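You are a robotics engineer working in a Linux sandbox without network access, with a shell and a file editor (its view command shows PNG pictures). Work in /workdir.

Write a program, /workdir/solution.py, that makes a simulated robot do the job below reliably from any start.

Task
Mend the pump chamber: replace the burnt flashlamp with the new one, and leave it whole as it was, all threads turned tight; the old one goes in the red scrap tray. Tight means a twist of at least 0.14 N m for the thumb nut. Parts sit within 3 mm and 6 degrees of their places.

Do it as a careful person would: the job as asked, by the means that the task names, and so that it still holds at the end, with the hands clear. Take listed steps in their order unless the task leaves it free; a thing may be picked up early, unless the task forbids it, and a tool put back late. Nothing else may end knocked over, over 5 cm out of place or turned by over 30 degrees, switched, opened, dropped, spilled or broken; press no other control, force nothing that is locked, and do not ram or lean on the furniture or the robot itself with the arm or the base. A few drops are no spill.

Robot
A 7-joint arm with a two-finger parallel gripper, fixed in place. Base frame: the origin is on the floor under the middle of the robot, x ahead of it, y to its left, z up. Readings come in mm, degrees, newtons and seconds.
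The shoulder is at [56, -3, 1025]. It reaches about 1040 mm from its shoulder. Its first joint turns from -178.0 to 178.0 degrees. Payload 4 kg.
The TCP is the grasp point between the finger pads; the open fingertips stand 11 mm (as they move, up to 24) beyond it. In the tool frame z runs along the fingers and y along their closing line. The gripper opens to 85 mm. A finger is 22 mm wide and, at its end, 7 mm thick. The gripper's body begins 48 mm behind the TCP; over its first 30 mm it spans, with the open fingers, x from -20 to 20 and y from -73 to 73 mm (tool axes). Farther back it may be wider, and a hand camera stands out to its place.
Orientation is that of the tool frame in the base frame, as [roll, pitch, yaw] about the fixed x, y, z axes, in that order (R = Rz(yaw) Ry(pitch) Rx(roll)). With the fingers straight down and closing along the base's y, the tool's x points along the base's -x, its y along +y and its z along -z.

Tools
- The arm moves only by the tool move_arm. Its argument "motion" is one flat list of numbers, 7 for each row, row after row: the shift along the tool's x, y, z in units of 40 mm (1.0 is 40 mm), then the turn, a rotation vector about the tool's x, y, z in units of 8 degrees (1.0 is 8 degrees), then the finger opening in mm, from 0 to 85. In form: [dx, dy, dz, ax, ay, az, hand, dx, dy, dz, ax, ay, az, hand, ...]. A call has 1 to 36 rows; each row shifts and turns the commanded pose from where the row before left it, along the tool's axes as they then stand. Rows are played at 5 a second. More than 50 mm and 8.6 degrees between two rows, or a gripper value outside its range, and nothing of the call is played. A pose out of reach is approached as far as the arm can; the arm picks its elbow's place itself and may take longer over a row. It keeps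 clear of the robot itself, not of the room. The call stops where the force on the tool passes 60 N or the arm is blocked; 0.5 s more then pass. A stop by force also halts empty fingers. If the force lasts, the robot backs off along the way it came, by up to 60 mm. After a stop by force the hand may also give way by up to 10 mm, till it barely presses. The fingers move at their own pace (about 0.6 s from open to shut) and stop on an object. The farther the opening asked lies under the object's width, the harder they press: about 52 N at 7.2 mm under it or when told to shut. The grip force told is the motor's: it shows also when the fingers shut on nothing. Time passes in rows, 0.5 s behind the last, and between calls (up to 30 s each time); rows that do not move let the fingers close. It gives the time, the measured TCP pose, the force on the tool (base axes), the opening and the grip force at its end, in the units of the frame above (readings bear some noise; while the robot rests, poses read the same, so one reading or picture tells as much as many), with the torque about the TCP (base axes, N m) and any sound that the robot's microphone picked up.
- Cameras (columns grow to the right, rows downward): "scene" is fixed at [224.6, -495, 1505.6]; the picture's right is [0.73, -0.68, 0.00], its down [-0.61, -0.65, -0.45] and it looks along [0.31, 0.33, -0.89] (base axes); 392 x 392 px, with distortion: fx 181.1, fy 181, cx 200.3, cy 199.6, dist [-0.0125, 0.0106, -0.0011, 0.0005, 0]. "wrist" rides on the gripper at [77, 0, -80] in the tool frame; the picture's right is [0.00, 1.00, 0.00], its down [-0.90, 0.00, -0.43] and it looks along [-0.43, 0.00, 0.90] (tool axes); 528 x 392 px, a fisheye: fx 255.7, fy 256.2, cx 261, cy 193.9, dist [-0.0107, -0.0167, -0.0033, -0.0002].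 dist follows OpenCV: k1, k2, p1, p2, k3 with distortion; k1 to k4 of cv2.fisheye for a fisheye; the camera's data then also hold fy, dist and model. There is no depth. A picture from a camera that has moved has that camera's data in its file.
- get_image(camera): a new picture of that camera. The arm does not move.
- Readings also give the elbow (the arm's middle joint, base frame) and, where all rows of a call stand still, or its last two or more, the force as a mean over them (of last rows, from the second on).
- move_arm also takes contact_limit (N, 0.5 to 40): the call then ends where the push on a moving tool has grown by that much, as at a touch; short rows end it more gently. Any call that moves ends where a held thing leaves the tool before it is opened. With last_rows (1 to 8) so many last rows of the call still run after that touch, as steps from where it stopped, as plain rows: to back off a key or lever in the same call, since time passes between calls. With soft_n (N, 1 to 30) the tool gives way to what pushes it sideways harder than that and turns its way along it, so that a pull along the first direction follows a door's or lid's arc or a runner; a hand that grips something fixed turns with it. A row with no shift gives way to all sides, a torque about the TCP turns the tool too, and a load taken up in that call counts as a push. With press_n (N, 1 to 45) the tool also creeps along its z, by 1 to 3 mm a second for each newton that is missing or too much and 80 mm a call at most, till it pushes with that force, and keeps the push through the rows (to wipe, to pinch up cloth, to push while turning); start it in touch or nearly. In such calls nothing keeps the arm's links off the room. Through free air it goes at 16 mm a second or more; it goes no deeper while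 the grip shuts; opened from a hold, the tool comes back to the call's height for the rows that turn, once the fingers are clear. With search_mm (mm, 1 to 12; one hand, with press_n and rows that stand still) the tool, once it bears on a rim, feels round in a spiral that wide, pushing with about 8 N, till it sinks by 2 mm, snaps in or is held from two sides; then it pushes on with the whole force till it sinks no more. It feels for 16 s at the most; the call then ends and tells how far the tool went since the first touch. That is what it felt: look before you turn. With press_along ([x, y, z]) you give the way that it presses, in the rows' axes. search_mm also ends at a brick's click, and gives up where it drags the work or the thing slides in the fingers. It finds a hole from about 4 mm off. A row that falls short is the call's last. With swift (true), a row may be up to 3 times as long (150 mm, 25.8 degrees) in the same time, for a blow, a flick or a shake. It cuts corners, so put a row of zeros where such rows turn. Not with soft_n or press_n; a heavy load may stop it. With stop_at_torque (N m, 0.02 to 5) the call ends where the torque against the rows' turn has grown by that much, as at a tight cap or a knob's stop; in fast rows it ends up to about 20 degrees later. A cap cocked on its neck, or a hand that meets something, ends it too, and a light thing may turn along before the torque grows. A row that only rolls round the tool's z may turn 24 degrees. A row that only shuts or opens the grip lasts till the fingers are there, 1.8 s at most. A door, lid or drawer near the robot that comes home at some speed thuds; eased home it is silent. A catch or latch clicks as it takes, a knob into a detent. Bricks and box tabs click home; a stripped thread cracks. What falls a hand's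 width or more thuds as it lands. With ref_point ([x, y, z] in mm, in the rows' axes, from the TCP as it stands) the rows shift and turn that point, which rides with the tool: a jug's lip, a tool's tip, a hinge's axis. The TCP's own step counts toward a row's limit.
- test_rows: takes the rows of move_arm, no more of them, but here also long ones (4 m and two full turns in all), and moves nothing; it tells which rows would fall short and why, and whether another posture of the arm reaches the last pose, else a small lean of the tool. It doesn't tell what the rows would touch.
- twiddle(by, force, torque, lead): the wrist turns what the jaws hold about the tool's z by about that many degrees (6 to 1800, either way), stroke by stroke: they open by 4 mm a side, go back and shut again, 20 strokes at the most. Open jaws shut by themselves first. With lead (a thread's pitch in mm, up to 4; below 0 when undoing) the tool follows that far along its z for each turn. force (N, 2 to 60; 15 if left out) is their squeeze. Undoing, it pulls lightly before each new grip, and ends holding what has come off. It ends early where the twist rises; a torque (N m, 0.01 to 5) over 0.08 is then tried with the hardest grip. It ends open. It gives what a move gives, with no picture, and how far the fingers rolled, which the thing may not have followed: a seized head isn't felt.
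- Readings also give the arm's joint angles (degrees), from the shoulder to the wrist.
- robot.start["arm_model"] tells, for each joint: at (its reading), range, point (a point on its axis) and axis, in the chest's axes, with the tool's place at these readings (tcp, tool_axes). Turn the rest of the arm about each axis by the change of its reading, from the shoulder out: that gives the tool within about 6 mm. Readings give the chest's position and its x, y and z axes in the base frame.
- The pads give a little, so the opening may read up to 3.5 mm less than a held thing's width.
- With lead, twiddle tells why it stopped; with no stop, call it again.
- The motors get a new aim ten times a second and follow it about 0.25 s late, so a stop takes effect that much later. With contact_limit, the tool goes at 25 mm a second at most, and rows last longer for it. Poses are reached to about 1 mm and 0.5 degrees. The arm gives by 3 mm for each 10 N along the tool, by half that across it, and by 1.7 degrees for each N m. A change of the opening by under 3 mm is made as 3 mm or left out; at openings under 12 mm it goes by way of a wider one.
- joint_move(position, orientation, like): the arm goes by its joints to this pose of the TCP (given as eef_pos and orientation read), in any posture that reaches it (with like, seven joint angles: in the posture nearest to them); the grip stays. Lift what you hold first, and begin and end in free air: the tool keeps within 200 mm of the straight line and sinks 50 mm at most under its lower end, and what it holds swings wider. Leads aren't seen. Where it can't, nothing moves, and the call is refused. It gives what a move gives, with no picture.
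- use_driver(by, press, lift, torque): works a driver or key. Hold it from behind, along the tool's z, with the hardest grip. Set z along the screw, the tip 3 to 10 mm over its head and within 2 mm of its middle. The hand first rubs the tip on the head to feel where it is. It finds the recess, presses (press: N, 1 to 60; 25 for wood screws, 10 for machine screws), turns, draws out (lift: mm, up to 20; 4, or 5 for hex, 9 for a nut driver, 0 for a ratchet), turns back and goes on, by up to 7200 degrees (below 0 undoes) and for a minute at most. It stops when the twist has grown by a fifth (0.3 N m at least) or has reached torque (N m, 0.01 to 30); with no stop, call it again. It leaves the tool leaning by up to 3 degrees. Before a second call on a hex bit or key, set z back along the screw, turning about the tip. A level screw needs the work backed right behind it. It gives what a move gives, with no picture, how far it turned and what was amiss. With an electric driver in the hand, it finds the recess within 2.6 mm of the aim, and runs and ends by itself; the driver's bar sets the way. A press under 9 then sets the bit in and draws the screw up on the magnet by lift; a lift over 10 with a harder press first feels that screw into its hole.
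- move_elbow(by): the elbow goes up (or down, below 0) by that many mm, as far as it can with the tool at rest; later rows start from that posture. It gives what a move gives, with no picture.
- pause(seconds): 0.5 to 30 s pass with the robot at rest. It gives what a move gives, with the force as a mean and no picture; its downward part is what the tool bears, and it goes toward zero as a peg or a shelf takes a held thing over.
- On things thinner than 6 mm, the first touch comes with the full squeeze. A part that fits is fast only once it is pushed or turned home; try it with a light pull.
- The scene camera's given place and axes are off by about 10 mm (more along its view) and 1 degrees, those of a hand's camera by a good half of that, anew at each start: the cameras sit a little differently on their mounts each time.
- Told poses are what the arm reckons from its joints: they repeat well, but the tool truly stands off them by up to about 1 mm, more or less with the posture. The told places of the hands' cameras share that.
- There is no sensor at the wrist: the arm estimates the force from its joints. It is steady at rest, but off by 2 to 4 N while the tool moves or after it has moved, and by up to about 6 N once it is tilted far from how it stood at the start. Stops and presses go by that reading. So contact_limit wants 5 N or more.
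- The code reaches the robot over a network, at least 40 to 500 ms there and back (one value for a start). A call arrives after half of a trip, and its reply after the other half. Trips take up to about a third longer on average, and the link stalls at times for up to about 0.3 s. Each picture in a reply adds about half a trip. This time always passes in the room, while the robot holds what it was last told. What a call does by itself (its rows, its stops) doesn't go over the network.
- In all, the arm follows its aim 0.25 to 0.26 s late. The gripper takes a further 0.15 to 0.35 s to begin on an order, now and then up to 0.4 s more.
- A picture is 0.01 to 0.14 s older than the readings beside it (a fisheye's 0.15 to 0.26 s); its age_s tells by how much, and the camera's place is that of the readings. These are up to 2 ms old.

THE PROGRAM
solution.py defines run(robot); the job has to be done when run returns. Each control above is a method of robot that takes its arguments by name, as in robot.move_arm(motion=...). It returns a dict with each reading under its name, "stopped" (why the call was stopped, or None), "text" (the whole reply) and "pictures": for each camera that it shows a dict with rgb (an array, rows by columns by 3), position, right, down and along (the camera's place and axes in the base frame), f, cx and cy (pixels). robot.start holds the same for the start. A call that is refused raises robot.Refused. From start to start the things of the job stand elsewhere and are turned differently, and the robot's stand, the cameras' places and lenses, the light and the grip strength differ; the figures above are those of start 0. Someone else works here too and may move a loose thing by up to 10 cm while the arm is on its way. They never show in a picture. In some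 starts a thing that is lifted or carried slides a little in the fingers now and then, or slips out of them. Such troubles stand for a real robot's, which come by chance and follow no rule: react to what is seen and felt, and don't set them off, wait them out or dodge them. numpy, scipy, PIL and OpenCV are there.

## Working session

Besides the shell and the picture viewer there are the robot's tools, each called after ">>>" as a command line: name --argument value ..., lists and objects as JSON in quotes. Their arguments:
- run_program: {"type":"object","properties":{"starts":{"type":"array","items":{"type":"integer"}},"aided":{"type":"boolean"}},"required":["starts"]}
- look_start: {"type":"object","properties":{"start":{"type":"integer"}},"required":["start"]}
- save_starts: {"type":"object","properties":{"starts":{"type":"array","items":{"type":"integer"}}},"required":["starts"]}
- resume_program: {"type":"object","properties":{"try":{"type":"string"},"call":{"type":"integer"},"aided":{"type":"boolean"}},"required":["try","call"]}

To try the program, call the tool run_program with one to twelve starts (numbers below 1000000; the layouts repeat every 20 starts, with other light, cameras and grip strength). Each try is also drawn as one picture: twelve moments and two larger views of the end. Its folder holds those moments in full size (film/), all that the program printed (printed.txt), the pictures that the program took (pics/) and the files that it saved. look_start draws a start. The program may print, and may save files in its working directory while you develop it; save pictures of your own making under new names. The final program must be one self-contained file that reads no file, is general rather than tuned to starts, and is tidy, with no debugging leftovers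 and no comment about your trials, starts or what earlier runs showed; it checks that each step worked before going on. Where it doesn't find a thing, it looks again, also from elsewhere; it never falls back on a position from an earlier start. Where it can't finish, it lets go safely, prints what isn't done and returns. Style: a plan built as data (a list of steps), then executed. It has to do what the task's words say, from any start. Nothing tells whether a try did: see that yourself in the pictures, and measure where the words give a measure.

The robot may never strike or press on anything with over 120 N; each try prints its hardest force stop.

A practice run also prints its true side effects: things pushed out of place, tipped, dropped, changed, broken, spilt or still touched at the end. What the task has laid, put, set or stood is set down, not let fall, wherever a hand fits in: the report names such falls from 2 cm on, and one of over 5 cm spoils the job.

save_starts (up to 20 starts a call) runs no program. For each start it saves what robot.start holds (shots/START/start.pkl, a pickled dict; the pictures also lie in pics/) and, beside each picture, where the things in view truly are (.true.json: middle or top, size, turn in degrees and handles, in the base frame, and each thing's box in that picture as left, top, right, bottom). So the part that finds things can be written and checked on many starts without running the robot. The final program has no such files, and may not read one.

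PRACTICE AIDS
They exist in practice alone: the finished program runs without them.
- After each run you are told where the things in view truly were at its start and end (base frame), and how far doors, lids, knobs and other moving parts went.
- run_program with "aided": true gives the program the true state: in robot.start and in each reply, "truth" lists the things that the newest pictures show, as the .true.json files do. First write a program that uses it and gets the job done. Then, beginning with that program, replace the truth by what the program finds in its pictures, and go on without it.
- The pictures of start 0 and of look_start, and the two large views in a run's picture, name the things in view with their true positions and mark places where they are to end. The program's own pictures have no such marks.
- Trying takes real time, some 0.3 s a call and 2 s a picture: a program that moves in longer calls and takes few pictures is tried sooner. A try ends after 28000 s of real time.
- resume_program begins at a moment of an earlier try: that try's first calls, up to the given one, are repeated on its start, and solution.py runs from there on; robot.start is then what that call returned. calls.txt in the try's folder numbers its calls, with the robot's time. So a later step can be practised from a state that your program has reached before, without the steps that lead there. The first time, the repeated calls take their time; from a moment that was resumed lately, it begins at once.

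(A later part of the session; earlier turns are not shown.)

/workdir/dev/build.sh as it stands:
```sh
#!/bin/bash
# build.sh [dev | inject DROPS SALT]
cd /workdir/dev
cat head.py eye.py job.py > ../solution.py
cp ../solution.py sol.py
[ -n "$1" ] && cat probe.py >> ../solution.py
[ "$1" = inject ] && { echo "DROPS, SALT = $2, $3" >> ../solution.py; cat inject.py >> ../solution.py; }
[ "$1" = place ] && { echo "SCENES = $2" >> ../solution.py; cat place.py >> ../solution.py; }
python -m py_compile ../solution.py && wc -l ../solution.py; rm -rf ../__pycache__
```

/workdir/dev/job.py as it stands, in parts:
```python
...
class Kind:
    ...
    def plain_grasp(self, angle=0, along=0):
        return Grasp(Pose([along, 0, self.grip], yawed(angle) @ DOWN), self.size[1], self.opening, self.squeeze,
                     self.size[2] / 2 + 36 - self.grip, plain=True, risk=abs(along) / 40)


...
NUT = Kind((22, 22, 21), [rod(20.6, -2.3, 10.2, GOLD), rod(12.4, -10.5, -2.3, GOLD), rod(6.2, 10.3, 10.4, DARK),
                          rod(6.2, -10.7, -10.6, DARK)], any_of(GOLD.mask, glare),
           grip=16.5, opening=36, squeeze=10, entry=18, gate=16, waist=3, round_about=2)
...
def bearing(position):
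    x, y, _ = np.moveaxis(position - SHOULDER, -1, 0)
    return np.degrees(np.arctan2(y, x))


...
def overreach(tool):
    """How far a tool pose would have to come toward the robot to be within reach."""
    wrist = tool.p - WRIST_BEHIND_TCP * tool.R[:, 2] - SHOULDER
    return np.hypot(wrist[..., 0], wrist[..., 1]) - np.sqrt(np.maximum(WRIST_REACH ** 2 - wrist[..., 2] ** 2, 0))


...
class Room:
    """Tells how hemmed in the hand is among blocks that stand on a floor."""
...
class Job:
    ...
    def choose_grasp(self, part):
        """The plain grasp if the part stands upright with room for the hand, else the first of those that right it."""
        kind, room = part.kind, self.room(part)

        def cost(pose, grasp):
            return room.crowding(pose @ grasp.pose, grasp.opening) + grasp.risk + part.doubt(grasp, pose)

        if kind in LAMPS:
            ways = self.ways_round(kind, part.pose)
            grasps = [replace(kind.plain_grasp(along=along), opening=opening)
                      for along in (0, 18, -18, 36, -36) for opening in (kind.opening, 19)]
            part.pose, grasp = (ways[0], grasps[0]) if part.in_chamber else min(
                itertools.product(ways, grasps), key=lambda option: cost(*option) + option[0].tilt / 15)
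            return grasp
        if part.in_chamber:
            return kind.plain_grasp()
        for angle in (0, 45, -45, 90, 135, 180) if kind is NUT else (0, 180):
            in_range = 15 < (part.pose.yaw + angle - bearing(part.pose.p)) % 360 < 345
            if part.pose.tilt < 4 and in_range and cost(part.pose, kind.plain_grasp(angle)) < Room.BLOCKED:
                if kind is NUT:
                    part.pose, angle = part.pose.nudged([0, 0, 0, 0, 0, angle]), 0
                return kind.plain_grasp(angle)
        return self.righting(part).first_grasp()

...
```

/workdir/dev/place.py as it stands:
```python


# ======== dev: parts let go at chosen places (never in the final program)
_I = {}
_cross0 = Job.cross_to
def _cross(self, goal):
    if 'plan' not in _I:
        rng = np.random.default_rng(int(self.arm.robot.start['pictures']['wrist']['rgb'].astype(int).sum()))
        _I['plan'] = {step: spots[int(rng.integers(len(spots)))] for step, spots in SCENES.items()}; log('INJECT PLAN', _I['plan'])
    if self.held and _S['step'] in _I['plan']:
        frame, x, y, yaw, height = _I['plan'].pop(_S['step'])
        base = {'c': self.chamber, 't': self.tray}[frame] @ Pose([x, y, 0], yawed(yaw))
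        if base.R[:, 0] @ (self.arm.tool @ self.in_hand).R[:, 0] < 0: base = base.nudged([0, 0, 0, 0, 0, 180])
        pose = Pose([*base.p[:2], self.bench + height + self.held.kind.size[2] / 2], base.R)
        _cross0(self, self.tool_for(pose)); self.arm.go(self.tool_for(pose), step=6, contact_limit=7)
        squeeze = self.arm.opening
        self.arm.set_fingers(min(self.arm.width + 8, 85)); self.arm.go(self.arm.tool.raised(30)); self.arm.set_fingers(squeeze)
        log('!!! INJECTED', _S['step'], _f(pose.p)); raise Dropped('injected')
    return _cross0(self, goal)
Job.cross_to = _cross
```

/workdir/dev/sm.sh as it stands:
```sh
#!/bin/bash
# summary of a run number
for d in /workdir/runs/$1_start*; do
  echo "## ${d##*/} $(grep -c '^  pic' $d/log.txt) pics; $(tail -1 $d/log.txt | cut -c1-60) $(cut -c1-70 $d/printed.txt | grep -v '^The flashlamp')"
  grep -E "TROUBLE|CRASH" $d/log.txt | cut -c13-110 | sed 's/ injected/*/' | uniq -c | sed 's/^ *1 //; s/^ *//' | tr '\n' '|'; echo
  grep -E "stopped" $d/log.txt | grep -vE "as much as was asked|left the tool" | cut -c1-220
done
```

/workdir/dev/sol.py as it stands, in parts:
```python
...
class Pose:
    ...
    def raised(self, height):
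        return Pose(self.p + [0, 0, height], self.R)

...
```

```bash
cd /workdir; for s in 323 330 337; do L=runs/028_start$s/log.txt; n=$(grep -n "INJECTED put_on-newlamp" $L | cut -d: -f1); echo "#### $s"; tail -n +$n $L | awk '/=== STEP/{exit} {print}' | grep -E "TROUBLE|truth \('(new)|approach.go.*stopped|drag" | cut -c1-110 | head -9; grep -h "truth ('chamber cover" $L | tail -3; done; cd dev; python - <<'E'
s=open('job.py').read()
def rep(a,b):
    global s
    assert s.count(a)==1,(s.count(a),a)
    s=s.replace(a,b)
rep('''        for angle in (0, 45, -45, 90, 135, 180) if kind is NUT else (0, 180):
            in_range = 15 < (part.pose.yaw + angle - bearing(part.pose.p)) % 360 < 345
            if part.pose.tilt < 4 and in_range and cost(part.pose, kind.plain_grasp(angle)) < Room.BLOCKED:
''','''        handy = part.pose.tilt < 4 and overreach((part.pose @ kind.plain_grasp().pose).raised(45)) < 0
        for angle in (0, 45, -45, 90, 135, 180) if kind is NUT else (0, 180):
            in_range = 15 < (part.pose.yaw + angle - bearing(part.pose.p)) % 360 < 345
            if handy and in_range and cost(part.pose, kind.plain_grasp(angle)) < Room.BLOCKED:
''')
open('job.py','w').write(s)
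E
./build.sh; python lay.py | grep -c OTHER; ./build.sh dev
```

```text
#### 323
!!! TROUBLE put_on-newlamp injected
        truth ('new flashlamp', (468.0, -110.0, 906.0), -90.0, 13)
    fetch.reach_for.approach.go 965.2 [425.9 -105.0 963.0] [179.6 -0.1 -89.7] F [0 3 1] w 52.5 0.3 stopped in 
    fetch.reach_for.approach.go 997.4 [425.8 -105.0 963.2] [-179.9 -0.1 90.3] F [-2 1 0] w 52.5 0.8 stopped in
    fetch.reach_for.make_room.drag 1181.7 [452.1 -108.5 935.4] [179.8 -0.3 -0.4] F [-2 -0 9] w 0.0 36.4  
        truth ('new flashlamp', (461.0, -110.0, 907.0), -90.0, 72)
    fetch.reach_for.make_room.drag 1209.6 [438.1 -109.2 925.9] [179.9 0.0 0.0] F [-1 -1 -0] w 0.0 38.1  
        truth ('new flashlamp', (458.0, -110.0, 907.0), -91.0, 112)
    fetch.reach_for.make_room.drag 1236.1 [432.3 -138.0 935.5] [-179.8 -0.3 -0.7] F [0 1 8] w 0.0 37.0  
        truth ('chamber cover', (359.0, -158.0, 925.0), -90.0, 0)
        truth ('chamber cover', (511.0, -110.0, 1031.0), -90.0, 0)
        truth ('chamber cover', (511.0, -109.0, 950.0), -90.0, 0)
#### 330
!!! TROUBLE put_on-newlamp injected
        truth ('new flashlamp', (519.0, -10.0, 906.0), -90.0, 7)
    fetch.reach_for.approach.go 846.1 [502.0 -10.6 933.7] [-150.1 -0.7 -90.7] F [-4 -1 -0] w 18.9 0.1 stopped 
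    fetch.reach_for.make_room.drag 871.0 [506.4 -39.8 934.7] [179.8 -0.7 0.3] F [4 -0 8] w 0.0 33.7  
        truth ('new flashlamp', (516.0, -10.0, 906.0), -90.0, 35)
    fetch.reach_for.make_room.drag 896.7 [497.1 -9.1 935.5] [179.7 -0.3 0.0] F [0 0 8] w 0.0 34.0  
        truth ('new flashlamp', (507.0, -10.0, 907.0), -90.0, 117)
    fetch.reach_for.make_room.drag 922.7 [492.3 -38.9 935.5] [179.8 -0.3 0.1] F [0 0 7] w 0.0 33.9  
        truth ('new flashlamp', (502.0, -10.0, 907.0), -90.0, 158)
        truth ('chamber cover', (403.0, -372.0, 941.0), -90.0, 0)
        truth ('chamber cover', (403.0, -373.0, 924.0), -90.0, 0)
        truth ('chamber cover', (560.0, -9.0, 1030.0), -90.0, 0)
#### 337
!!! TROUBLE put_on-newlamp injected
        truth ('new flashlamp', (619.0, -10.0, 906.0), -90.0, 2)
    fetch.reach_for.make_room.drag 1323.4 [607.8 -9.7 935.0] [-179.8 -0.6 0.1] F [3 -0 8] w 0.0 34.5  
        truth ('new flashlamp', (617.0, -10.0, 906.0), -90.0, 19)
    fetch.reach_for.make_room.drag 1346.6 [604.1 -40.3 936.2] [180.0 -0.4 0.1] F [0 0 9] w 0.0 34.1  
        truth ('new flashlamp', (612.0, -11.0, 907.0), -90.0, 67)
    fetch.reach_for.make_room.drag 1371.4 [593.2 -9.5 935.9] [-179.9 -0.3 0.4] F [1 1 10] w 0.0 34.3  
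        truth ('new flashlamp', (600.0, -11.0, 907.0), -90.0, 180)
    fetch.reach_for.make_room.drag 1430.6 [588.1 -10.2 935.9] [179.7 -0.7 0.0] F [-0 -1 7] w 0.0 33.9  
        truth ('chamber cover', (504.0, -10.0, 925.0), -90.0, 0)
        truth ('chamber cover', (661.0, -10.0, 1032.0), -90.0, 0)
        truth ('chamber cover', (661.0, -11.0, 950.0), -90.0, 0)
1712 ../solution.py
0
1769 ../solution.py
```

>>> run_program --starts '[400,401,402,403,404,405,406,407,408,409,410,411]' --aided true

```text
start 400: the program ran to its end; ended at 1319 s after 390 calls; force stops 0; side effects: none; picture: runs/029_start400/film.png
truly, at the start (base frame, mm): new flashlamp middle [416.0, -298.0, 926.0], turned -89.0 degrees; chamber cover middle [560.0, -10.0, 950.0], turned -90.0 degrees; thumb nut middle [560.0, -109.0, 984.0], turned -90.0 degrees; red scrap tray top [541.0, -300.0, 904.0], turned -69.0 degrees; lamp rest middle [416.0, -298.0, 914.0], turned -89.0 degrees; laser safety glasses middle [722.0, -30.0, 925.0], turned -80.0 degrees; long steel post middle [670.0, -190.0, 952.0], turned -90.0 degrees; scrap tray middle [541.0, -300.0, 911.0], turned -69.0 degrees
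truly, at the end (base frame, mm): chamber cover middle [560.0, -10.0, 950.0], turned -90.0 degrees; thumb nut middle [560.0, 89.0, 984.0], turned 80.0 degrees; thumb nut middle [560.0, -109.0, 984.0], turned 68.0 degrees; burnt flashlamp middle [541.0, -299.0, 910.0], turned -69.0 degrees; red scrap tray top [541.0, -300.0, 904.0], turned -69.0 degrees; lamp rest middle [416.0, -298.0, 914.0], turned -89.0 degrees; laser safety glasses middle [722.0, -30.0, 925.0], turned -80.0 degrees; long steel post middle [670.0, -190.0, 952.0], turned -90.0 degrees; scrap tray middle [541.0, -300.0, 911.0], turned -69.0 degrees
truly, parts that move: laser power knob turns from 0 (shut) to 270 (open) degrees: 135 at the start, 135 to 135 on the way, 135 at the end; laser switch turns from 0 (shut) to 90 (open) degrees: 0 at the start, 0 to 0 on the way, 0 at the end; filter wheel turns from 0 (shut) to 270 (open) degrees: 0 at the start, 0 to 0 on the way, 0 at the end; post holder thumbscrew turns from 0 (shut) to 360 (open) degrees: 0 at the start, 0 to 0 on the way, 0 at the end
The flashlamp is replaced, the chamber is whole and the burnt lamp lies in the scrap tray.

start 401: the program ran to its end; ended at 1289 s after 396 calls; force stops 0; side effects: none; picture: runs/029_start401/film.png
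truly, at the start (base frame, mm): new flashlamp middle [469.0, -378.0, 926.0], turned -104.0 degrees; chamber cover middle [610.0, -60.0, 950.0], turned -90.0 degrees; thumb nut middle [610.0, 39.0, 984.0], turned -90.0 degrees; thumb nut middle [610.0, -159.0, 984.0], turned -90.0 degrees; red scrap tray top [608.0, -372.0, 904.0], turned -76.0 degrees; lamp rest middle [469.0, -378.0, 914.0], turned -104.0 degrees; scrap tray middle [608.0, -372.0, 911.0], turned -76.0 degrees; long steel post middle [720.0, -240.0, 952.0], turned -90.0 degrees; laser safety glasses middle [772.0, -80.0, 925.0], turned -80.0 degrees; short steel post middle [790.0, -280.0, 940.0], turned -90.0 degrees
truly, at the end (base frame, mm): chamber cover middle [610.0, -60.0, 950.0], turned -90.0 degrees; thumb nut middle [610.0, 39.0, 984.0], turned 78.0 degrees; thumb nut middle [610.0, -159.0, 984.0], turned 67.0 degrees; burnt flashlamp middle [610.0, -371.0, 910.0], turned -76.0 degrees; red scrap tray top [608.0, -372.0, 904.0], turned -76.0 degrees; laser safety glasses middle [772.0, -80.0, 925.0], turned -80.0 degrees; lamp rest middle [469.0, -378.0, 914.0], turned -104.0 degrees; long steel post middle [720.0, -240.0, 952.0], turned -90.0 degrees
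truly, parts that move: laser power knob turns from 0 (shut) to 270 (open) degrees: 135 at the start, 135 to 135 on the way, 135 at the end; laser switch turns from 0 (shut) to 90 (open) degrees: 0 at the start, 0 to 0 on the way, 0 at the end; filter wheel turns from 0 (shut) to 270 (open) degrees: 0 at the start, 0 to 0 on the way, 0 at the end; post holder thumbscrew turns from 0 (shut) to 360 (open) degrees: 0 at the start, 0 to 0 on the way, 0 at the end
The flashlamp is replaced, the chamber is whole and the burnt lamp lies in the scrap tray.

start 402: the program ran to its end; ended at 1875 s after 595 calls; force stops 0; side effects: none; picture: runs/029_start402/film.png
truly, at the start (base frame, mm): new flashlamp middle [603.0, -370.0, 926.0], turned -115.0 degrees; chamber cover middle [610.0, -110.0, 950.0], turned -90.0 degrees; thumb nut middle [610.0, -11.0, 984.0], turned -90.0 degrees; thumb nut middle [610.0, -209.0, 984.0], turned -90.0 degrees; red scrap tray top [502.0, -106.0, 905.0], turned 73.0 degrees; scrap tray middle [502.0, -106.0, 912.0], turned 73.0 degrees
truly, at the end (base frame, mm): chamber cover middle [610.0, -110.0, 950.0], turned -90.0 degrees; thumb nut middle [610.0, -11.0, 984.0], turned 74.0 degrees; thumb nut middle [610.0, -209.0, 984.0], turned 75.0 degrees; burnt flashlamp middle [503.0, -106.0, 911.0], turned -107.0 degrees; red scrap tray top [502.0, -106.0, 905.0], turned 73.0 degrees; scrap tray middle [502.0, -106.0, 912.0], turned 73.0 degrees; laser safety glasses middle [772.0, -130.0, 925.0], turned -80.0 degrees; lamp rest middle [596.0, -368.0, 914.0], turned -116.0 degrees; long steel post middle [720.0, -290.0, 952.0], turned -90.0 degrees
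truly, parts that move: laser power knob turns from 0 (shut) to 270 (open) degrees: 135 at the start, 135 to 135 on the way, 135 at the end; laser switch turns from 0 (shut) to 90 (open) degrees: 0 at the start, 0 to 0 on the way, 0 at the end; filter wheel turns from 0 (shut) to 270 (open) degrees: 0 at the start, 0 to 0 on the way, 0 at the end; post holder thumbscrew turns from 0 (shut) to 360 (open) degrees: 0 at the start, 0 to 0 on the way, 0 at the end; polariser lever turns from 0 (shut) to 90 (open) degrees: 0 at the start, 0 to 0 on the way, 0 at the end
The flashlamp is replaced, the chamber is whole and the burnt lamp lies in the scrap tray.

start 403: the program ran to its end; ended at 1052 s after 447 calls; force stops 0; side effects: none; picture: runs/029_start403/film.png
truly, at the start (base frame, mm): new flashlamp middle [341.0, -405.0, 926.0], turned -87.0 degrees; chamber cover middle [510.0, -110.0, 950.0], turned -90.0 degrees; thumb nut middle [510.0, -11.0, 984.0], turned -90.0 degrees; thumb nut middle [510.0, -209.0, 984.0], turned -90.0 degrees; red scrap tray top [501.0, -427.0, 904.0], turned -114.0 degrees; lamp rest middle [341.0, -405.0, 914.0], turned -87.0 degrees; scrap tray middle [501.0, -427.0, 911.0], turned -114.0 degrees; long steel post middle [620.0, -290.0, 952.0], turned -90.0 degrees
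truly, at the end (base frame, mm): chamber cover middle [510.0, -111.0, 950.0], turned -90.0 degrees; thumb nut middle [400.0, -354.0, 910.0], turned 75.0 degrees; thumb nut middle [480.0, -278.0, 910.0], turned 89.0 degrees; burnt flashlamp middle [502.0, -427.0, 910.0], turned -114.0 degrees; red scrap tray top [501.0, -427.0, 904.0], turned -114.0 degrees; laser safety glasses middle [672.0, -130.0, 925.0], turned -80.0 degrees; lamp rest middle [341.0, -405.0, 914.0], turned -87.0 degrees; long steel post middle [620.0, -290.0, 952.0], turned -90.0 degrees
truly, parts that move: laser power knob turns from 0 (shut) to 270 (open) degrees: 135 at the start, 135 to 135 on the way, 135 at the end; laser switch turns from 0 (shut) to 90 (open) degrees: 0 at the start, 0 to 0 on the way, 0 at the end; post holder thumbscrew turns from 0 (shut) to 360 (open) degrees: 0 at the start, 0 to 0 on the way, 0 at the end
Stopped, as something is in the way of the left nut. Not done: screw the left nut tight; screw the right nut tight; see that the burnt lamp is still in the tray; take the hand away

start 404: the program ran to its end; ended at 1319 s after 374 calls; force stops 0; side effects: none; picture: runs/029_start404/film.png
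truly, at the start (base frame, mm): new flashlamp middle [473.0, -331.0, 926.0], turned -100.0 degrees; chamber cover middle [610.0, -10.0, 950.0], turned -90.0 degrees; thumb nut middle [610.0, 89.0, 984.0], turned -90.0 degrees; thumb nut middle [610.0, -109.0, 984.0], turned -90.0 degrees; red scrap tray top [632.0, -306.0, 904.0], turned -95.0 degrees; lamp rest middle [473.0, -331.0, 914.0], turned -100.0 degrees; laser safety glasses middle [772.0, -30.0, 925.0], turned -80.0 degrees
truly, at the end (base frame, mm): chamber cover middle [610.0, -10.0, 950.0], turned -90.0 degrees; thumb nut middle [610.0, 89.0, 984.0], turned 67.0 degrees; thumb nut middle [610.0, -109.0, 984.0], turned 77.0 degrees; burnt flashlamp middle [633.0, -307.0, 910.0], turned -95.0 degrees; red scrap tray top [632.0, -306.0, 904.0], turned -95.0 degrees; laser safety glasses middle [772.0, -30.0, 925.0], turned -80.0 degrees; lamp rest middle [474.0, -331.0, 914.0], turned -100.0 degrees; long steel post middle [720.0, -190.0, 952.0], turned -90.0 degrees
truly, parts that move: laser power knob turns from 0 (shut) to 270 (open) degrees: 135 at the start, 135 to 135 on the way, 135 at the end; laser switch turns from 0 (shut) to 90 (open) degrees: 0 at the start, 0 to 0 on the way, 0 at the end; post holder thumbscrew turns from 0 (shut) to 360 (open) degrees: 0 at the start, 0 to 0 on the way, 0 at the end
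The flashlamp is replaced, the chamber is whole and the burnt lamp lies in the scrap tray.

start 405: the program ran to its end; ended at 1333 s after 376 calls; force stops 0; side effects: none; picture: runs/029_start405/film.png
truly, at the start (base frame, mm): new flashlamp middle [549.0, -338.0, 926.0], turned -92.0 degrees; chamber cover middle [660.0, -60.0, 950.0], turned -90.0 degrees; thumb nut middle [660.0, 39.0, 984.0], turned -90.0 degrees; thumb nut middle [660.0, -159.0, 984.0], turned -90.0 degrees; red scrap tray top [682.0, -372.0, 904.0], turned -76.0 degrees
truly, at the end (base frame, mm): chamber cover middle [660.0, -60.0, 950.0], turned -90.0 degrees; thumb nut middle [660.0, 39.0, 984.0], turned 76.0 degrees; thumb nut middle [660.0, -159.0, 984.0], turned 70.0 degrees; burnt flashlamp middle [685.0, -370.0, 910.0], turned -76.0 degrees; red scrap tray top [682.0, -372.0, 904.0], turned -76.0 degrees; lamp rest middle [549.0, -338.0, 914.0], turned -92.0 degrees; laser safety glasses middle [822.0, -80.0, 925.0], turned -80.0 degrees; long steel post middle [770.0, -240.0, 952.0], turned -90.0 degrees
truly, parts that move: laser power knob turns from 0 (shut) to 270 (open) degrees: 135 at the start, 135 to 135 on the way, 135 at the end; laser switch turns from 0 (shut) to 90 (open) degrees: 0 at the start, 0 to 0 on the way, 0 at the end; filter wheel turns from 0 (shut) to 270 (open) degrees: 0 at the start, 0 to 0 on the way, 0 at the end; post holder thumbscrew turns from 0 (shut) to 360 (open) degrees: 0 at the start, 0 to 0 on the way, 0 at the end
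The flashlamp is replaced, the chamber is whole and the burnt lamp lies in the scrap tray.

start 406: the program ran to its end; ended at 1825 s after 529 calls; force stops 0; side effects: none; picture: runs/029_start406/film.png
truly, at the start (base frame, mm): new flashlamp middle [497.0, -334.0, 926.0], turned -88.0 degrees; chamber cover middle [660.0, -60.0, 950.0], turned -90.0 degrees; thumb nut middle [660.0, -159.0, 984.0], turned -90.0 degrees; red scrap tray top [655.0, -351.0, 904.0], turned -96.0 degrees; lamp rest middle [497.0, -334.0, 914.0], turned -88.0 degrees
truly, at the end (base frame, mm): chamber cover middle [660.0, -60.0, 950.0], turned -90.0 degrees; thumb nut middle [660.0, 39.0, 984.0], turned 71.0 degrees; thumb nut middle [660.0, -159.0, 984.0], turned -5.0 degrees; burnt flashlamp middle [655.0, -349.0, 910.0], turned -96.0 degrees; red scrap tray top [655.0, -351.0, 904.0], turned -96.0 degrees; lamp rest middle [497.0, -334.0, 914.0], turned -88.0 degrees; laser safety glasses middle [822.0, -80.0, 925.0], turned -80.0 degrees; long steel post middle [770.0, -240.0, 952.0], turned -90.0 degrees; scrap tray middle [655.0, -351.0, 911.0], turned -96.0 degrees
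truly, parts that move: laser power knob turns from 0 (shut) to 270 (open) degrees: 135 at the start, 135 to 135 on the way, 135 at the end; laser switch turns from 0 (shut) to 90 (open) degrees: 0 at the start, 0 to 0 on the way, 0 at the end; filter wheel turns from 0 (shut) to 270 (open) degrees: 0 at the start, 0 to 0 on the way, 0 at the end; post holder thumbscrew turns from 0 (shut) to 360 (open) degrees: 0 at the start, 0 to 0 on the way, 0 at the end
The flashlamp is replaced, the chamber is whole and the burnt lamp lies in the scrap tray.

start 407: the program ran to its end; ended at 1297 s after 381 calls; force stops 0; side effects: none; picture: runs/029_start407/film.png
truly, at the start (base frame, mm): new flashlamp middle [473.0, -345.0, 926.0], turned -82.0 degrees; chamber cover middle [610.0, -60.0, 950.0], turned -90.0 degrees; thumb nut middle [610.0, 39.0, 984.0], turned -90.0 degrees; thumb nut middle [610.0, -159.0, 984.0], turned -90.0 degrees; red scrap tray top [646.0, -373.0, 904.0], turned -95.0 degrees
truly, at the end (base frame, mm): chamber cover middle [610.0, -60.0, 950.0], turned -90.0 degrees; thumb nut middle [610.0, 39.0, 984.0], turned 76.0 degrees; thumb nut middle [610.0, -159.0, 984.0], turned 69.0 degrees; burnt flashlamp middle [647.0, -374.0, 910.0], turned -95.0 degrees; red scrap tray top [646.0, -373.0, 904.0], turned -95.0 degrees; lamp rest middle [473.0, -345.0, 914.0], turned -82.0 degrees; laser safety glasses middle [772.0, -80.0, 925.0], turned -80.0 degrees; long steel post middle [720.0, -240.0, 952.0], turned -90.0 degrees
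truly, parts that move: laser power knob turns from 0 (shut) to 270 (open) degrees: 135 at the start, 135 to 135 on the way, 135 at the end; laser switch turns from 0 (shut) to 90 (open) degrees: 0 at the start, 0 to 0 on the way, 0 at the end; filter wheel turns from 0 (shut) to 270 (open) degrees: 0 at the start, 0 to 0 on the way, 0 at the end; post holder thumbscrew turns from 0 (shut) to 360 (open) degrees: 0 at the start, 0 to 0 on the way, 0 at the end
The flashlamp is replaced, the chamber is whole and the burnt lamp lies in the scrap tray.

start 408: the program ran to its end; ended at 1538 s after 435 calls; force stops 0; side effects: none; picture: runs/029_start408/film.png
truly, at the start (base frame, mm): new flashlamp middle [403.0, -289.0, 926.0], turned -95.0 degrees; chamber cover middle [510.0, -10.0, 950.0], turned -90.0 degrees; thumb nut middle [510.0, 89.0, 984.0], turned -90.0 degrees; thumb nut middle [510.0, -109.0, 984.0], turned -90.0 degrees; red scrap tray top [532.0, -298.0, 904.0], turned -96.0 degrees; lamp rest middle [403.0, -289.0, 914.0], turned -95.0 degrees; scrap tray middle [532.0, -298.0, 911.0], turned -96.0 degrees; long steel post middle [620.0, -190.0, 952.0], turned -90.0 degrees
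truly, at the end (base frame, mm): chamber cover middle [511.0, -11.0, 950.0], turned -90.0 degrees; thumb nut middle [510.0, 89.0, 984.0], turned 62.0 degrees; thumb nut middle [510.0, -109.0, 984.0], turned 67.0 degrees; burnt flashlamp middle [531.0, -297.0, 910.0], turned -95.0 degrees; red scrap tray top [532.0, -298.0, 904.0], turned -96.0 degrees; lamp rest middle [403.0, -289.0, 914.0], turned -95.0 degrees; laser safety glasses middle [672.0, -30.0, 925.0], turned -80.0 degrees; long steel post middle [620.0, -190.0, 952.0], turned -90.0 degrees; scrap tray middle [532.0, -298.0, 911.0], turned -96.0 degrees
truly, parts that move: laser power knob turns from 0 (shut) to 270 (open) degrees: 135 at the start, 135 to 135 on the way, 135 at the end; laser switch turns from 0 (shut) to 90 (open) degrees: 0 at the start, 0 to 0 on the way, 0 at the end; post holder thumbscrew turns from 0 (shut) to 360 (open) degrees: 0 at the start, 0 to 0 on the way, 0 at the end
The flashlamp is replaced, the chamber is whole and the burnt lamp lies in the scrap tray.

start 409: the program ran to its end; ended at 1361 s after 388 calls; force stops 0; side effects: none; picture: runs/029_start409/film.png
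truly, at the start (base frame, mm): new flashlamp middle [513.0, -391.0, 926.0], turned -102.0 degrees; chamber cover middle [660.0, -110.0, 950.0], turned -90.0 degrees; thumb nut middle [660.0, -11.0, 984.0], turned -90.0 degrees; thumb nut middle [660.0, -209.0, 984.0], turned -90.0 degrees; red scrap tray top [687.0, -373.0, 904.0], turned -99.0 degrees
truly, at the end (base frame, mm): chamber cover middle [660.0, -110.0, 950.0], turned -90.0 degrees; thumb nut middle [660.0, -11.0, 984.0], turned 89.0 degrees; thumb nut middle [660.0, -209.0, 984.0], turned 74.0 degrees; burnt flashlamp middle [689.0, -373.0, 910.0], turned -99.0 degrees; red scrap tray top [687.0, -373.0, 904.0], turned -99.0 degrees; lamp rest middle [513.0, -391.0, 914.0], turned -102.0 degrees; laser safety glasses middle [822.0, -130.0, 925.0], turned -80.0 degrees; long steel post middle [770.0, -290.0, 952.0], turned -90.0 degrees; scrap tray middle [687.0, -373.0, 911.0], turned -99.0 degrees
truly, parts that move: laser power knob turns from 0 (shut) to 270 (open) degrees: 135 at the start, 135 to 135 on the way, 135 at the end; laser switch turns from 0 (shut) to 90 (open) degrees: 0 at the start, 0 to 0 on the way, 0 at the end; filter wheel turns from 0 (shut) to 270 (open) degrees: 0 at the start, 0 to 0 on the way, 0 at the end; post holder thumbscrew turns from 0 (shut) to 360 (open) degrees: 0 at the start, 0 to 0 on the way, 0 at the end
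The flashlamp is replaced, the chamber is whole and the burnt lamp lies in the scrap tray.

start 410: the program ran to its end; ended at 1578 s after 457 calls; force stops 0; side effects: none; picture: runs/029_start410/film.png
truly, at the start (base frame, mm): new flashlamp middle [484.0, -289.0, 926.0], turned -65.0 degrees; chamber cover middle [560.0, -10.0, 950.0], turned -90.0 degrees; thumb nut middle [560.0, 89.0, 984.0], turned -90.0 degrees; thumb nut middle [560.0, -109.0, 984.0], turned -90.0 degrees; red scrap tray top [432.0, -18.0, 905.0], turned -91.0 degrees; scrap tray middle [432.0, -18.0, 912.0], turned -91.0 degrees; lamp rest middle [484.0, -289.0, 914.0], turned -65.0 degrees; long steel post middle [670.0, -190.0, 952.0], turned -90.0 degrees; laser safety glasses middle [722.0, -30.0, 925.0], turned -80.0 degrees
truly, at the end (base frame, mm): chamber cover middle [560.0, -10.0, 950.0], turned -90.0 degrees; thumb nut middle [560.0, 89.0, 984.0], turned 76.0 degrees; thumb nut middle [560.0, -109.0, 984.0], turned 25.0 degrees; burnt flashlamp middle [433.0, -18.0, 911.0], turned -91.0 degrees; red scrap tray top [432.0, -18.0, 905.0], turned -91.0 degrees; scrap tray middle [432.0, -18.0, 912.0], turned -91.0 degrees; lamp rest middle [484.0, -289.0, 914.0], turned -65.0 degrees; laser safety glasses middle [722.0, -30.0, 925.0], turned -80.0 degrees; long steel post middle [670.0, -190.0, 952.0], turned -90.0 degrees
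truly, parts that move: laser power knob turns from 0 (shut) to 270 (open) degrees: 135 at the start, 135 to 135 on the way, 135 at the end; laser switch turns from 0 (shut) to 90 (open) degrees: 0 at the start, 0 to 0 on the way, 0 at the end; post holder thumbscrew turns from 0 (shut) to 360 (open) degrees: 0 at the start, 0 to 0 on the way, 0 at the end; filter wheel turns from 0 (shut) to 270 (open) degrees: 0 at the start, 0 to 0 on the way, 0 at the end
The flashlamp is replaced, the chamber is whole and the burnt lamp lies in the scrap tray.

start 411: the program ran to its end; ended at 1374 s after 374 calls; force stops 0; side effects: none; picture: runs/029_start411/film.png
truly, at the start (base frame, mm): new flashlamp middle [536.0, -306.0, 926.0], turned -107.0 degrees; chamber cover middle [660.0, -10.0, 950.0], turned -90.0 degrees; thumb nut middle [660.0, 89.0, 984.0], turned -90.0 degrees; thumb nut middle [660.0, -109.0, 984.0], turned -90.0 degrees; red scrap tray top [685.0, -301.0, 904.0], turned -87.0 degrees
truly, at the end (base frame, mm): chamber cover middle [661.0, -10.0, 950.0], turned -90.0 degrees; thumb nut middle [660.0, 89.0, 984.0], turned 79.0 degrees; thumb nut middle [660.0, -109.0, 984.0], turned 71.0 degrees; burnt flashlamp middle [687.0, -300.0, 910.0], turned -87.0 degrees; red scrap tray top [685.0, -301.0, 904.0], turned -87.0 degrees; lamp rest middle [536.0, -306.0, 914.0], turned -107.0 degrees; laser safety glasses middle [822.0, -30.0, 925.0], turned -80.0 degrees; long steel post middle [770.0, -190.0, 952.0], turned -90.0 degrees; scrap tray middle [685.0, -301.0, 911.0], turned -87.0 degrees
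truly, parts that move: laser power knob turns from 0 (shut) to 270 (open) degrees: 135 at the start, 135 to 135 on the way, 135 at the end; laser switch turns from 0 (shut) to 90 (open) degrees: 0 at the start, 0 to 0 on the way, 0 at the end; post holder thumbscrew turns from 0 (shut) to 360 (open) degrees: 0 at the start, 0 to 0 on the way, 0 at the end
The flashlamp is replaced, the chamber is whole and the burnt lamp lies in the scrap tray.
```

```bash
cd /workdir; cp dev/job.py dev/job_v6.py; dev/sm.sh 029; L=runs/029_start403/log.txt; n=$(grep -n "STEP put_on-leftnut" $L | cut -d: -f1); tail -n +$n $L | cut -c1-190 | sed 's/stopped in row.*/STOP/' | grep -v "^  pic" | head -75
```

```text
## 029_start400 125 pics; END 

## 029_start401 126 pics; END 

## 029_start402 191 pics; END 
take_off-leftclip it slipped out of the fingers|
## 029_start403 141 pics; END Stopped, as something is in the way of the left nut. Not done: screw t
put_on-leftnut the left nut does not go into its seat|5 put_on-leftnut something is in the way of the left nut|6 lambda something is in the way of the left nut|
## 029_start404 122 pics; END 

## 029_start405 122 pics; END 

## 029_start406 167 pics; END 
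put_on-rightnut it slipped out of the fingers|
## 029_start407 123 pics; END 

## 029_start408 137 pics; END 

## 029_start409 124 pics; END 

## 029_start410 147 pics; END 

## 029_start411 122 pics; END 

=== STEP put_on-leftnut
    fetch.reach_for.travel.cross_to 866.7 [510.2 -109.9 1036.1] [-179.9 -0.3 -89.9] F [-0 1 -1] w 72.4 0.1  
    fetch.reach_for.travel.cross_to 869.2 [450.8 -319.0 1036.8] [179.9 0.2 -89.9] F [1 0 0] w 72.4 0.1  
    fetch.reach_for.travel.set_fingers 870.5 [450.9 -318.8 1036.8] [179.9 0.2 -89.8] F [1 0 0] w 36.3 0.0  
    fetch.reach_for.travel.go 871.8 [450.8 -318.8 992.5] [179.9 -0.2 -90.4] F [0 2 2] w 36.3 0.0  
  fit fetch.reach_for.take_stock.fit share 0.85 step [-0.6 -0.1 -0.0 0.0 0.0 0.0] at [480.3 -278.2 911.1] yaw 89.9 
  fit approach.there.confirm.fit share 0.97 step [-0.2 -0.2 -0.0 0.0 0.0 0.0] at [450.7 -319.2 911.1] yaw 90.0 
    fetch.reach_for.approach.go 874.8 [451.2 -319.2 957.2] [179.9 -0.1 -89.9] F [0 1 3] w 36.3 0.1  
  fit approach.there.confirm.fit share 0.96 step [-0.0 -0.1 0.0 0.0 0.0 0.0] at [450.8 -319.2 911.1] yaw 90.0 
    fetch.reach_for.approach.go 877.3 [449.9 -319.1 928.1] [-179.7 0.1 -89.8] F [1 1 2] w 36.3 0.1  
  fit reach_for.approach.confirm.fit share 0.94 step [-0.5 0.4 -0.0 0.0 0.0 0.0] at [450.3 -319.7 911.1] yaw 90.0 
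    fetch.reach_for.pick_up.set_fingers 879.0 [449.9 -319.1 928.4] [-179.7 0.1 -89.8] F [1 1 2] w 22.0 42.4  
        truth ('thumb nut', (449.0, -319.0, 911.0), 89.0, 0)
  fit fetch.reach_for.pick_up.fit share 0.51 step [0.1 -0.2 -0.0 0.0 0.0 0.0] at [450.2 -319.6 911.1] yaw 90.2 
    fetch.reach_for.pick_up.go 880.7 [449.7 -318.7 937.9] [-179.7 0.1 -89.8] F [-1 1 -2] w 22.0 43.0  
    put_on.insert.cross_to 888.2 [510.1 -10.5 1036.4] [179.7 0.2 -89.9] F [-1 1 1] w 21.6 41.8  
        truth ('thumb nut', (508.0, -18.0, 1006.0), 74.0, 7)
  fit put_on.insert.check_load.fit share 0.17 step [-1.2 0.0 -10.2 -0.0 -2.0 0.0] at [510.1 -12.2 1008.9] yaw 90.1 
    put_on.insert.go 890.4 [509.6 -10.5 1031.9] [-179.6 0.4 -89.9] F [0 2 0] w 21.6 42.5 STOP
    put_on.insert.go 891.7 [509.8 -10.6 1038.0] [-179.6 0.3 -89.9] F [-1 0 -0] w 21.6 42.5  
        truth ('thumb nut', (509.0, -18.0, 1007.0), 74.0, 7)
  fit put_on.insert.check_load.fit share 0.00 step [-0.1 0.0 -0.3 0.0 -0.0 -0.0] at [510.1 -11.2 1020.4] yaw 90.1 
    put_on.insert.go 893.8 [510.2 -10.5 1032.1] [179.9 0.2 -89.9] F [1 0 2] w 21.6 41.9 STOP
    put_on.insert.go 895.2 [510.5 -10.4 1038.0] [-180.0 0.2 -89.9] F [-0 -0 -1] w 21.6 42.3  
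        truth ('thumb nut', (509.0, -17.0, 1007.0), 74.0, 7)
  fit put_on.insert.check_load.fit share 0.19 step [-1.4 0.0 -10.1 -0.0 -1.7 0.0] at [510.7 -12.2 1010.5] yaw 90.1 
    put_on.insert.go 897.2 [509.9 -10.4 1032.0] [179.9 0.2 -89.9] F [-0 1 0] w 21.6 42.1 STOP
    put_on.insert.go 898.5 [510.5 -10.3 1037.9] [-180.0 0.2 -89.9] F [1 2 -1] w 21.6 42.0  
  fit put_on.insert.check_load.fit share 0.01 step [-0.2 -0.0 -1.0 -0.0 -0.0 -0.0] at [510.7 -10.9 1019.6] yaw 90.1 
    put_on.insert.go 900.5 [509.8 -10.3 1031.9] [179.9 0.1 -89.9] F [-1 0 2] w 21.6 42.3 STOP
    put_on.insert.go 901.8 [509.9 -10.4 1038.0] [-180.0 0.2 -89.9] F [-1 1 -1] w 21.6 42.6  
        truth ('thumb nut', (508.0, -17.0, 1007.0), 74.0, 7)
  fit put_on.insert.check_load.fit share 0.18 step [-1.3 0.0 -10.0 -0.0 -1.7 0.0] at [510.1 -12.2 1010.7] yaw 90.1 
    put_on.insert.go 903.9 [510.1 -10.1 1031.9] [179.9 0.2 -89.9] F [-0 2 2] w 21.6 42.3 STOP
    put_on.insert.go 905.2 [510.4 -9.8 1038.0] [-180.0 0.2 -89.9] F [-0 0 -1] w 21.6 42.7  
  fit put_on.insert.check_load.fit share 0.22 step [-1.5 0.0 -10.0 -0.0 -1.5 0.0] at [510.6 -11.7 1010.7] yaw 90.1 
    put_on.insert.go 907.2 [510.0 -10.1 1032.0] [179.9 0.1 -89.9] F [0 2 2] w 21.6 42.2 STOP
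    put_on.insert.go 908.5 [510.1 -9.8 1037.9] [-180.0 0.2 -89.9] F [1 3 0] w 21.6 41.6  
  fit put_on.insert.check_load.fit share 0.17 step [-1.4 0.0 -10.1 -0.0 -1.8 0.0] at [510.3 -11.6 1010.5] yaw 90.1 
    put_on.insert.go 910.6 [510.8 -10.1 1031.9] [179.9 0.2 -89.9] F [-0 1 2] w 21.6 42.0 STOP
    put_on.insert.go 911.9 [511.2 -10.0 1037.8] [-180.0 0.2 -89.9] F [-1 1 -0] w 21.6 42.4  
        truth ('thumb nut', (510.0, -17.0, 1007.0), 74.0, 7)
  fit put_on.insert.check_load.fit share 0.17 step [-1.4 0.0 -10.0 -0.0 -1.6 0.0] at [511.4 -11.8 1010.5] yaw 90.1 
    put_on.insert.go 914.0 [509.6 -10.2 1031.8] [179.9 0.2 -89.9] F [-1 2 0] w 21.6 42.2 STOP
    put_on.insert.go 915.4 [509.8 -10.2 1037.9] [-180.0 0.2 -89.9] F [-0 0 0] w 21.6 42.4  
  fit put_on.insert.check_load.fit share 0.20 step [-1.4 0.0 -9.7 -0.0 -1.5 -0.0] at [510.0 -12.1 1010.9] yaw 90.1 
    put_on.insert.go 917.5 [510.7 -10.6 1031.9] [179.9 0.2 -89.9] F [-1 0 0] w 21.6 42.1 STOP
    put_on.insert.go 918.8 [510.9 -10.4 1037.9] [-180.0 0.2 -89.9] F [-1 1 0] w 21.6 41.7  
  fit put_on.insert.check_load.fit share 0.22 step [-1.5 0.0 -9.7 -0.0 -1.4 0.0] at [511.1 -12.4 1010.9] yaw 90.1 
    put_on.insert.go 920.9 [510.4 -10.3 1031.9] [-180.0 0.1 -90.0] F [-1 0 3] w 21.6 42.1 STOP
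    put_on.insert.go 922.2 [510.7 -10.6 1037.7] [-179.9 0.1 -90.0] F [-0 0 0] w 21.6 42.4  
  fit put_on.insert.check_load.fit share 0.18 step [-1.5 0.0 -9.8 -0.0 -1.6 0.0] at [510.9 -12.6 1010.6] yaw 90.0 
    put_on.insert.go 924.3 [510.0 -10.6 1032.0] [-179.6 0.1 -89.9] F [-1 1 2] w 21.6 42.4 STOP
    put_on.insert.go 925.6 [509.9 -10.6 1037.1] [-179.6 0.1 -89.9] F [-1 2 -1] w 21.6 42.3  
  fit put_on.insert.check_load.fit share 0.21 step [-1.3 0.0 -9.3 -0.0 -1.3 -0.0] at [510.3 -12.4 1010.5] yaw 90.1 
    put_on.insert.go 927.8 [511.7 -10.1 1031.7] [-179.9 -0.1 -90.0] F [0 1 2] w 21.6 42.7 STOP
    put_on.insert.go 929.1 [511.4 -10.4 1037.8] [-179.8 -0.1 -90.0] F [1 0 -2] w 21.6 41.8  
  fit put_on.insert.check_load.fit share 0.18 step [-1.3 0.0 -9.7 -0.0 -1.8 0.0] at [511.7 -12.3 1010.8] yaw 90.0 
    put_on.insert.go 931.2 [510.6 -9.2 1031.8] [-179.7 -0.1 -90.0] F [1 0 1] w 21.6 42.0 STOP
    put_on.insert.go 932.5 [510.5 -9.3 1037.1] [-179.7 -0.2 -90.0] F [-1 2 0] w 21.6 42.2  
        truth ('thumb nut', (509.0, -16.0, 1007.0), 74.0, 7)
  fit put_on.insert.check_load.fit share 0.21 step [-1.4 0.0 -9.9 -0.0 -1.6 0.0] at [510.8 -11.4 1009.8] yaw 90.0 
    put_on.insert.go 934.8 [510.2 -11.2 1031.7] [-179.9 0.3 -90.0] F [-1 2 0] w 21.6 42.7 STOP
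    put_on.insert.go 936.1 [510.3 -11.2 1037.6] [-179.9 0.3 -90.0] F [-0 1 -0] w 21.6 42.1  
  fit put_on.insert.check_load.fit share 0.22 step [-1.5 -0.0 -9.8 -0.0 -1.3 0.0] at [510.6 -13.1 1010.5] yaw 90.0 
    put_on.insert.go 938.2 [511.0 -10.3 1031.8] [-179.9 0.4 -90.0] F [-0 -0 1] w 21.6 42.3 STOP
    put_on.insert.go 939.5 [511.2 -10.2 1037.5] [-179.9 0.3 -90.0] F [-1 1 1] w 21.6 41.9  
  fit put_on.insert.check_load.fit share 0.18 step [-1.3 0.0 -9.9 -0.0 -1.8 0.0] at [511.4 -11.9 1010.3] yaw 90.0 
    put_on.insert.go 941.6 [509.9 -9.7 1031.5] [-179.5 0.3 -90.0] F [1 1 2] w 21.6 42.0 STOP
    put_on.insert.go 942.9 [509.8 -10.0 1037.2] [-179.5 0.3 -90.0] F [0 0 -0] w 21.6 41.9  
  fit put_on.insert.check_load.fit share 0.18 step [-1.1 0.0 -9.5 -0.0 -1.8 0.0] at [510.2 -11.5 1010.4] yaw 90.0 
    put_on.insert.go 945.0 [511.0 -11.1 1031.7] [180.0 0.2 -89.9] F [-1 2 2] w 21.6 42.3 STOP
    put_on.insert.go 946.3 [510.8 -11.3 1037.3] [-179.9 0.2 -89.9] F [-0 -0 -2] w 21.6 42.0  
  fit put_on.insert.check_load.fit share 0.20 step [-1.5 0.0 -9.9 -0.0 -1.5 0.0] at [511.0 -13.2 1010.1] yaw 90.1 
    put_on.insert.go 948.4 [511.0 -9.3 1031.8] [-179.9 0.2 -89.9] F [1 1 1] w 21.6 41.9 STOP
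```

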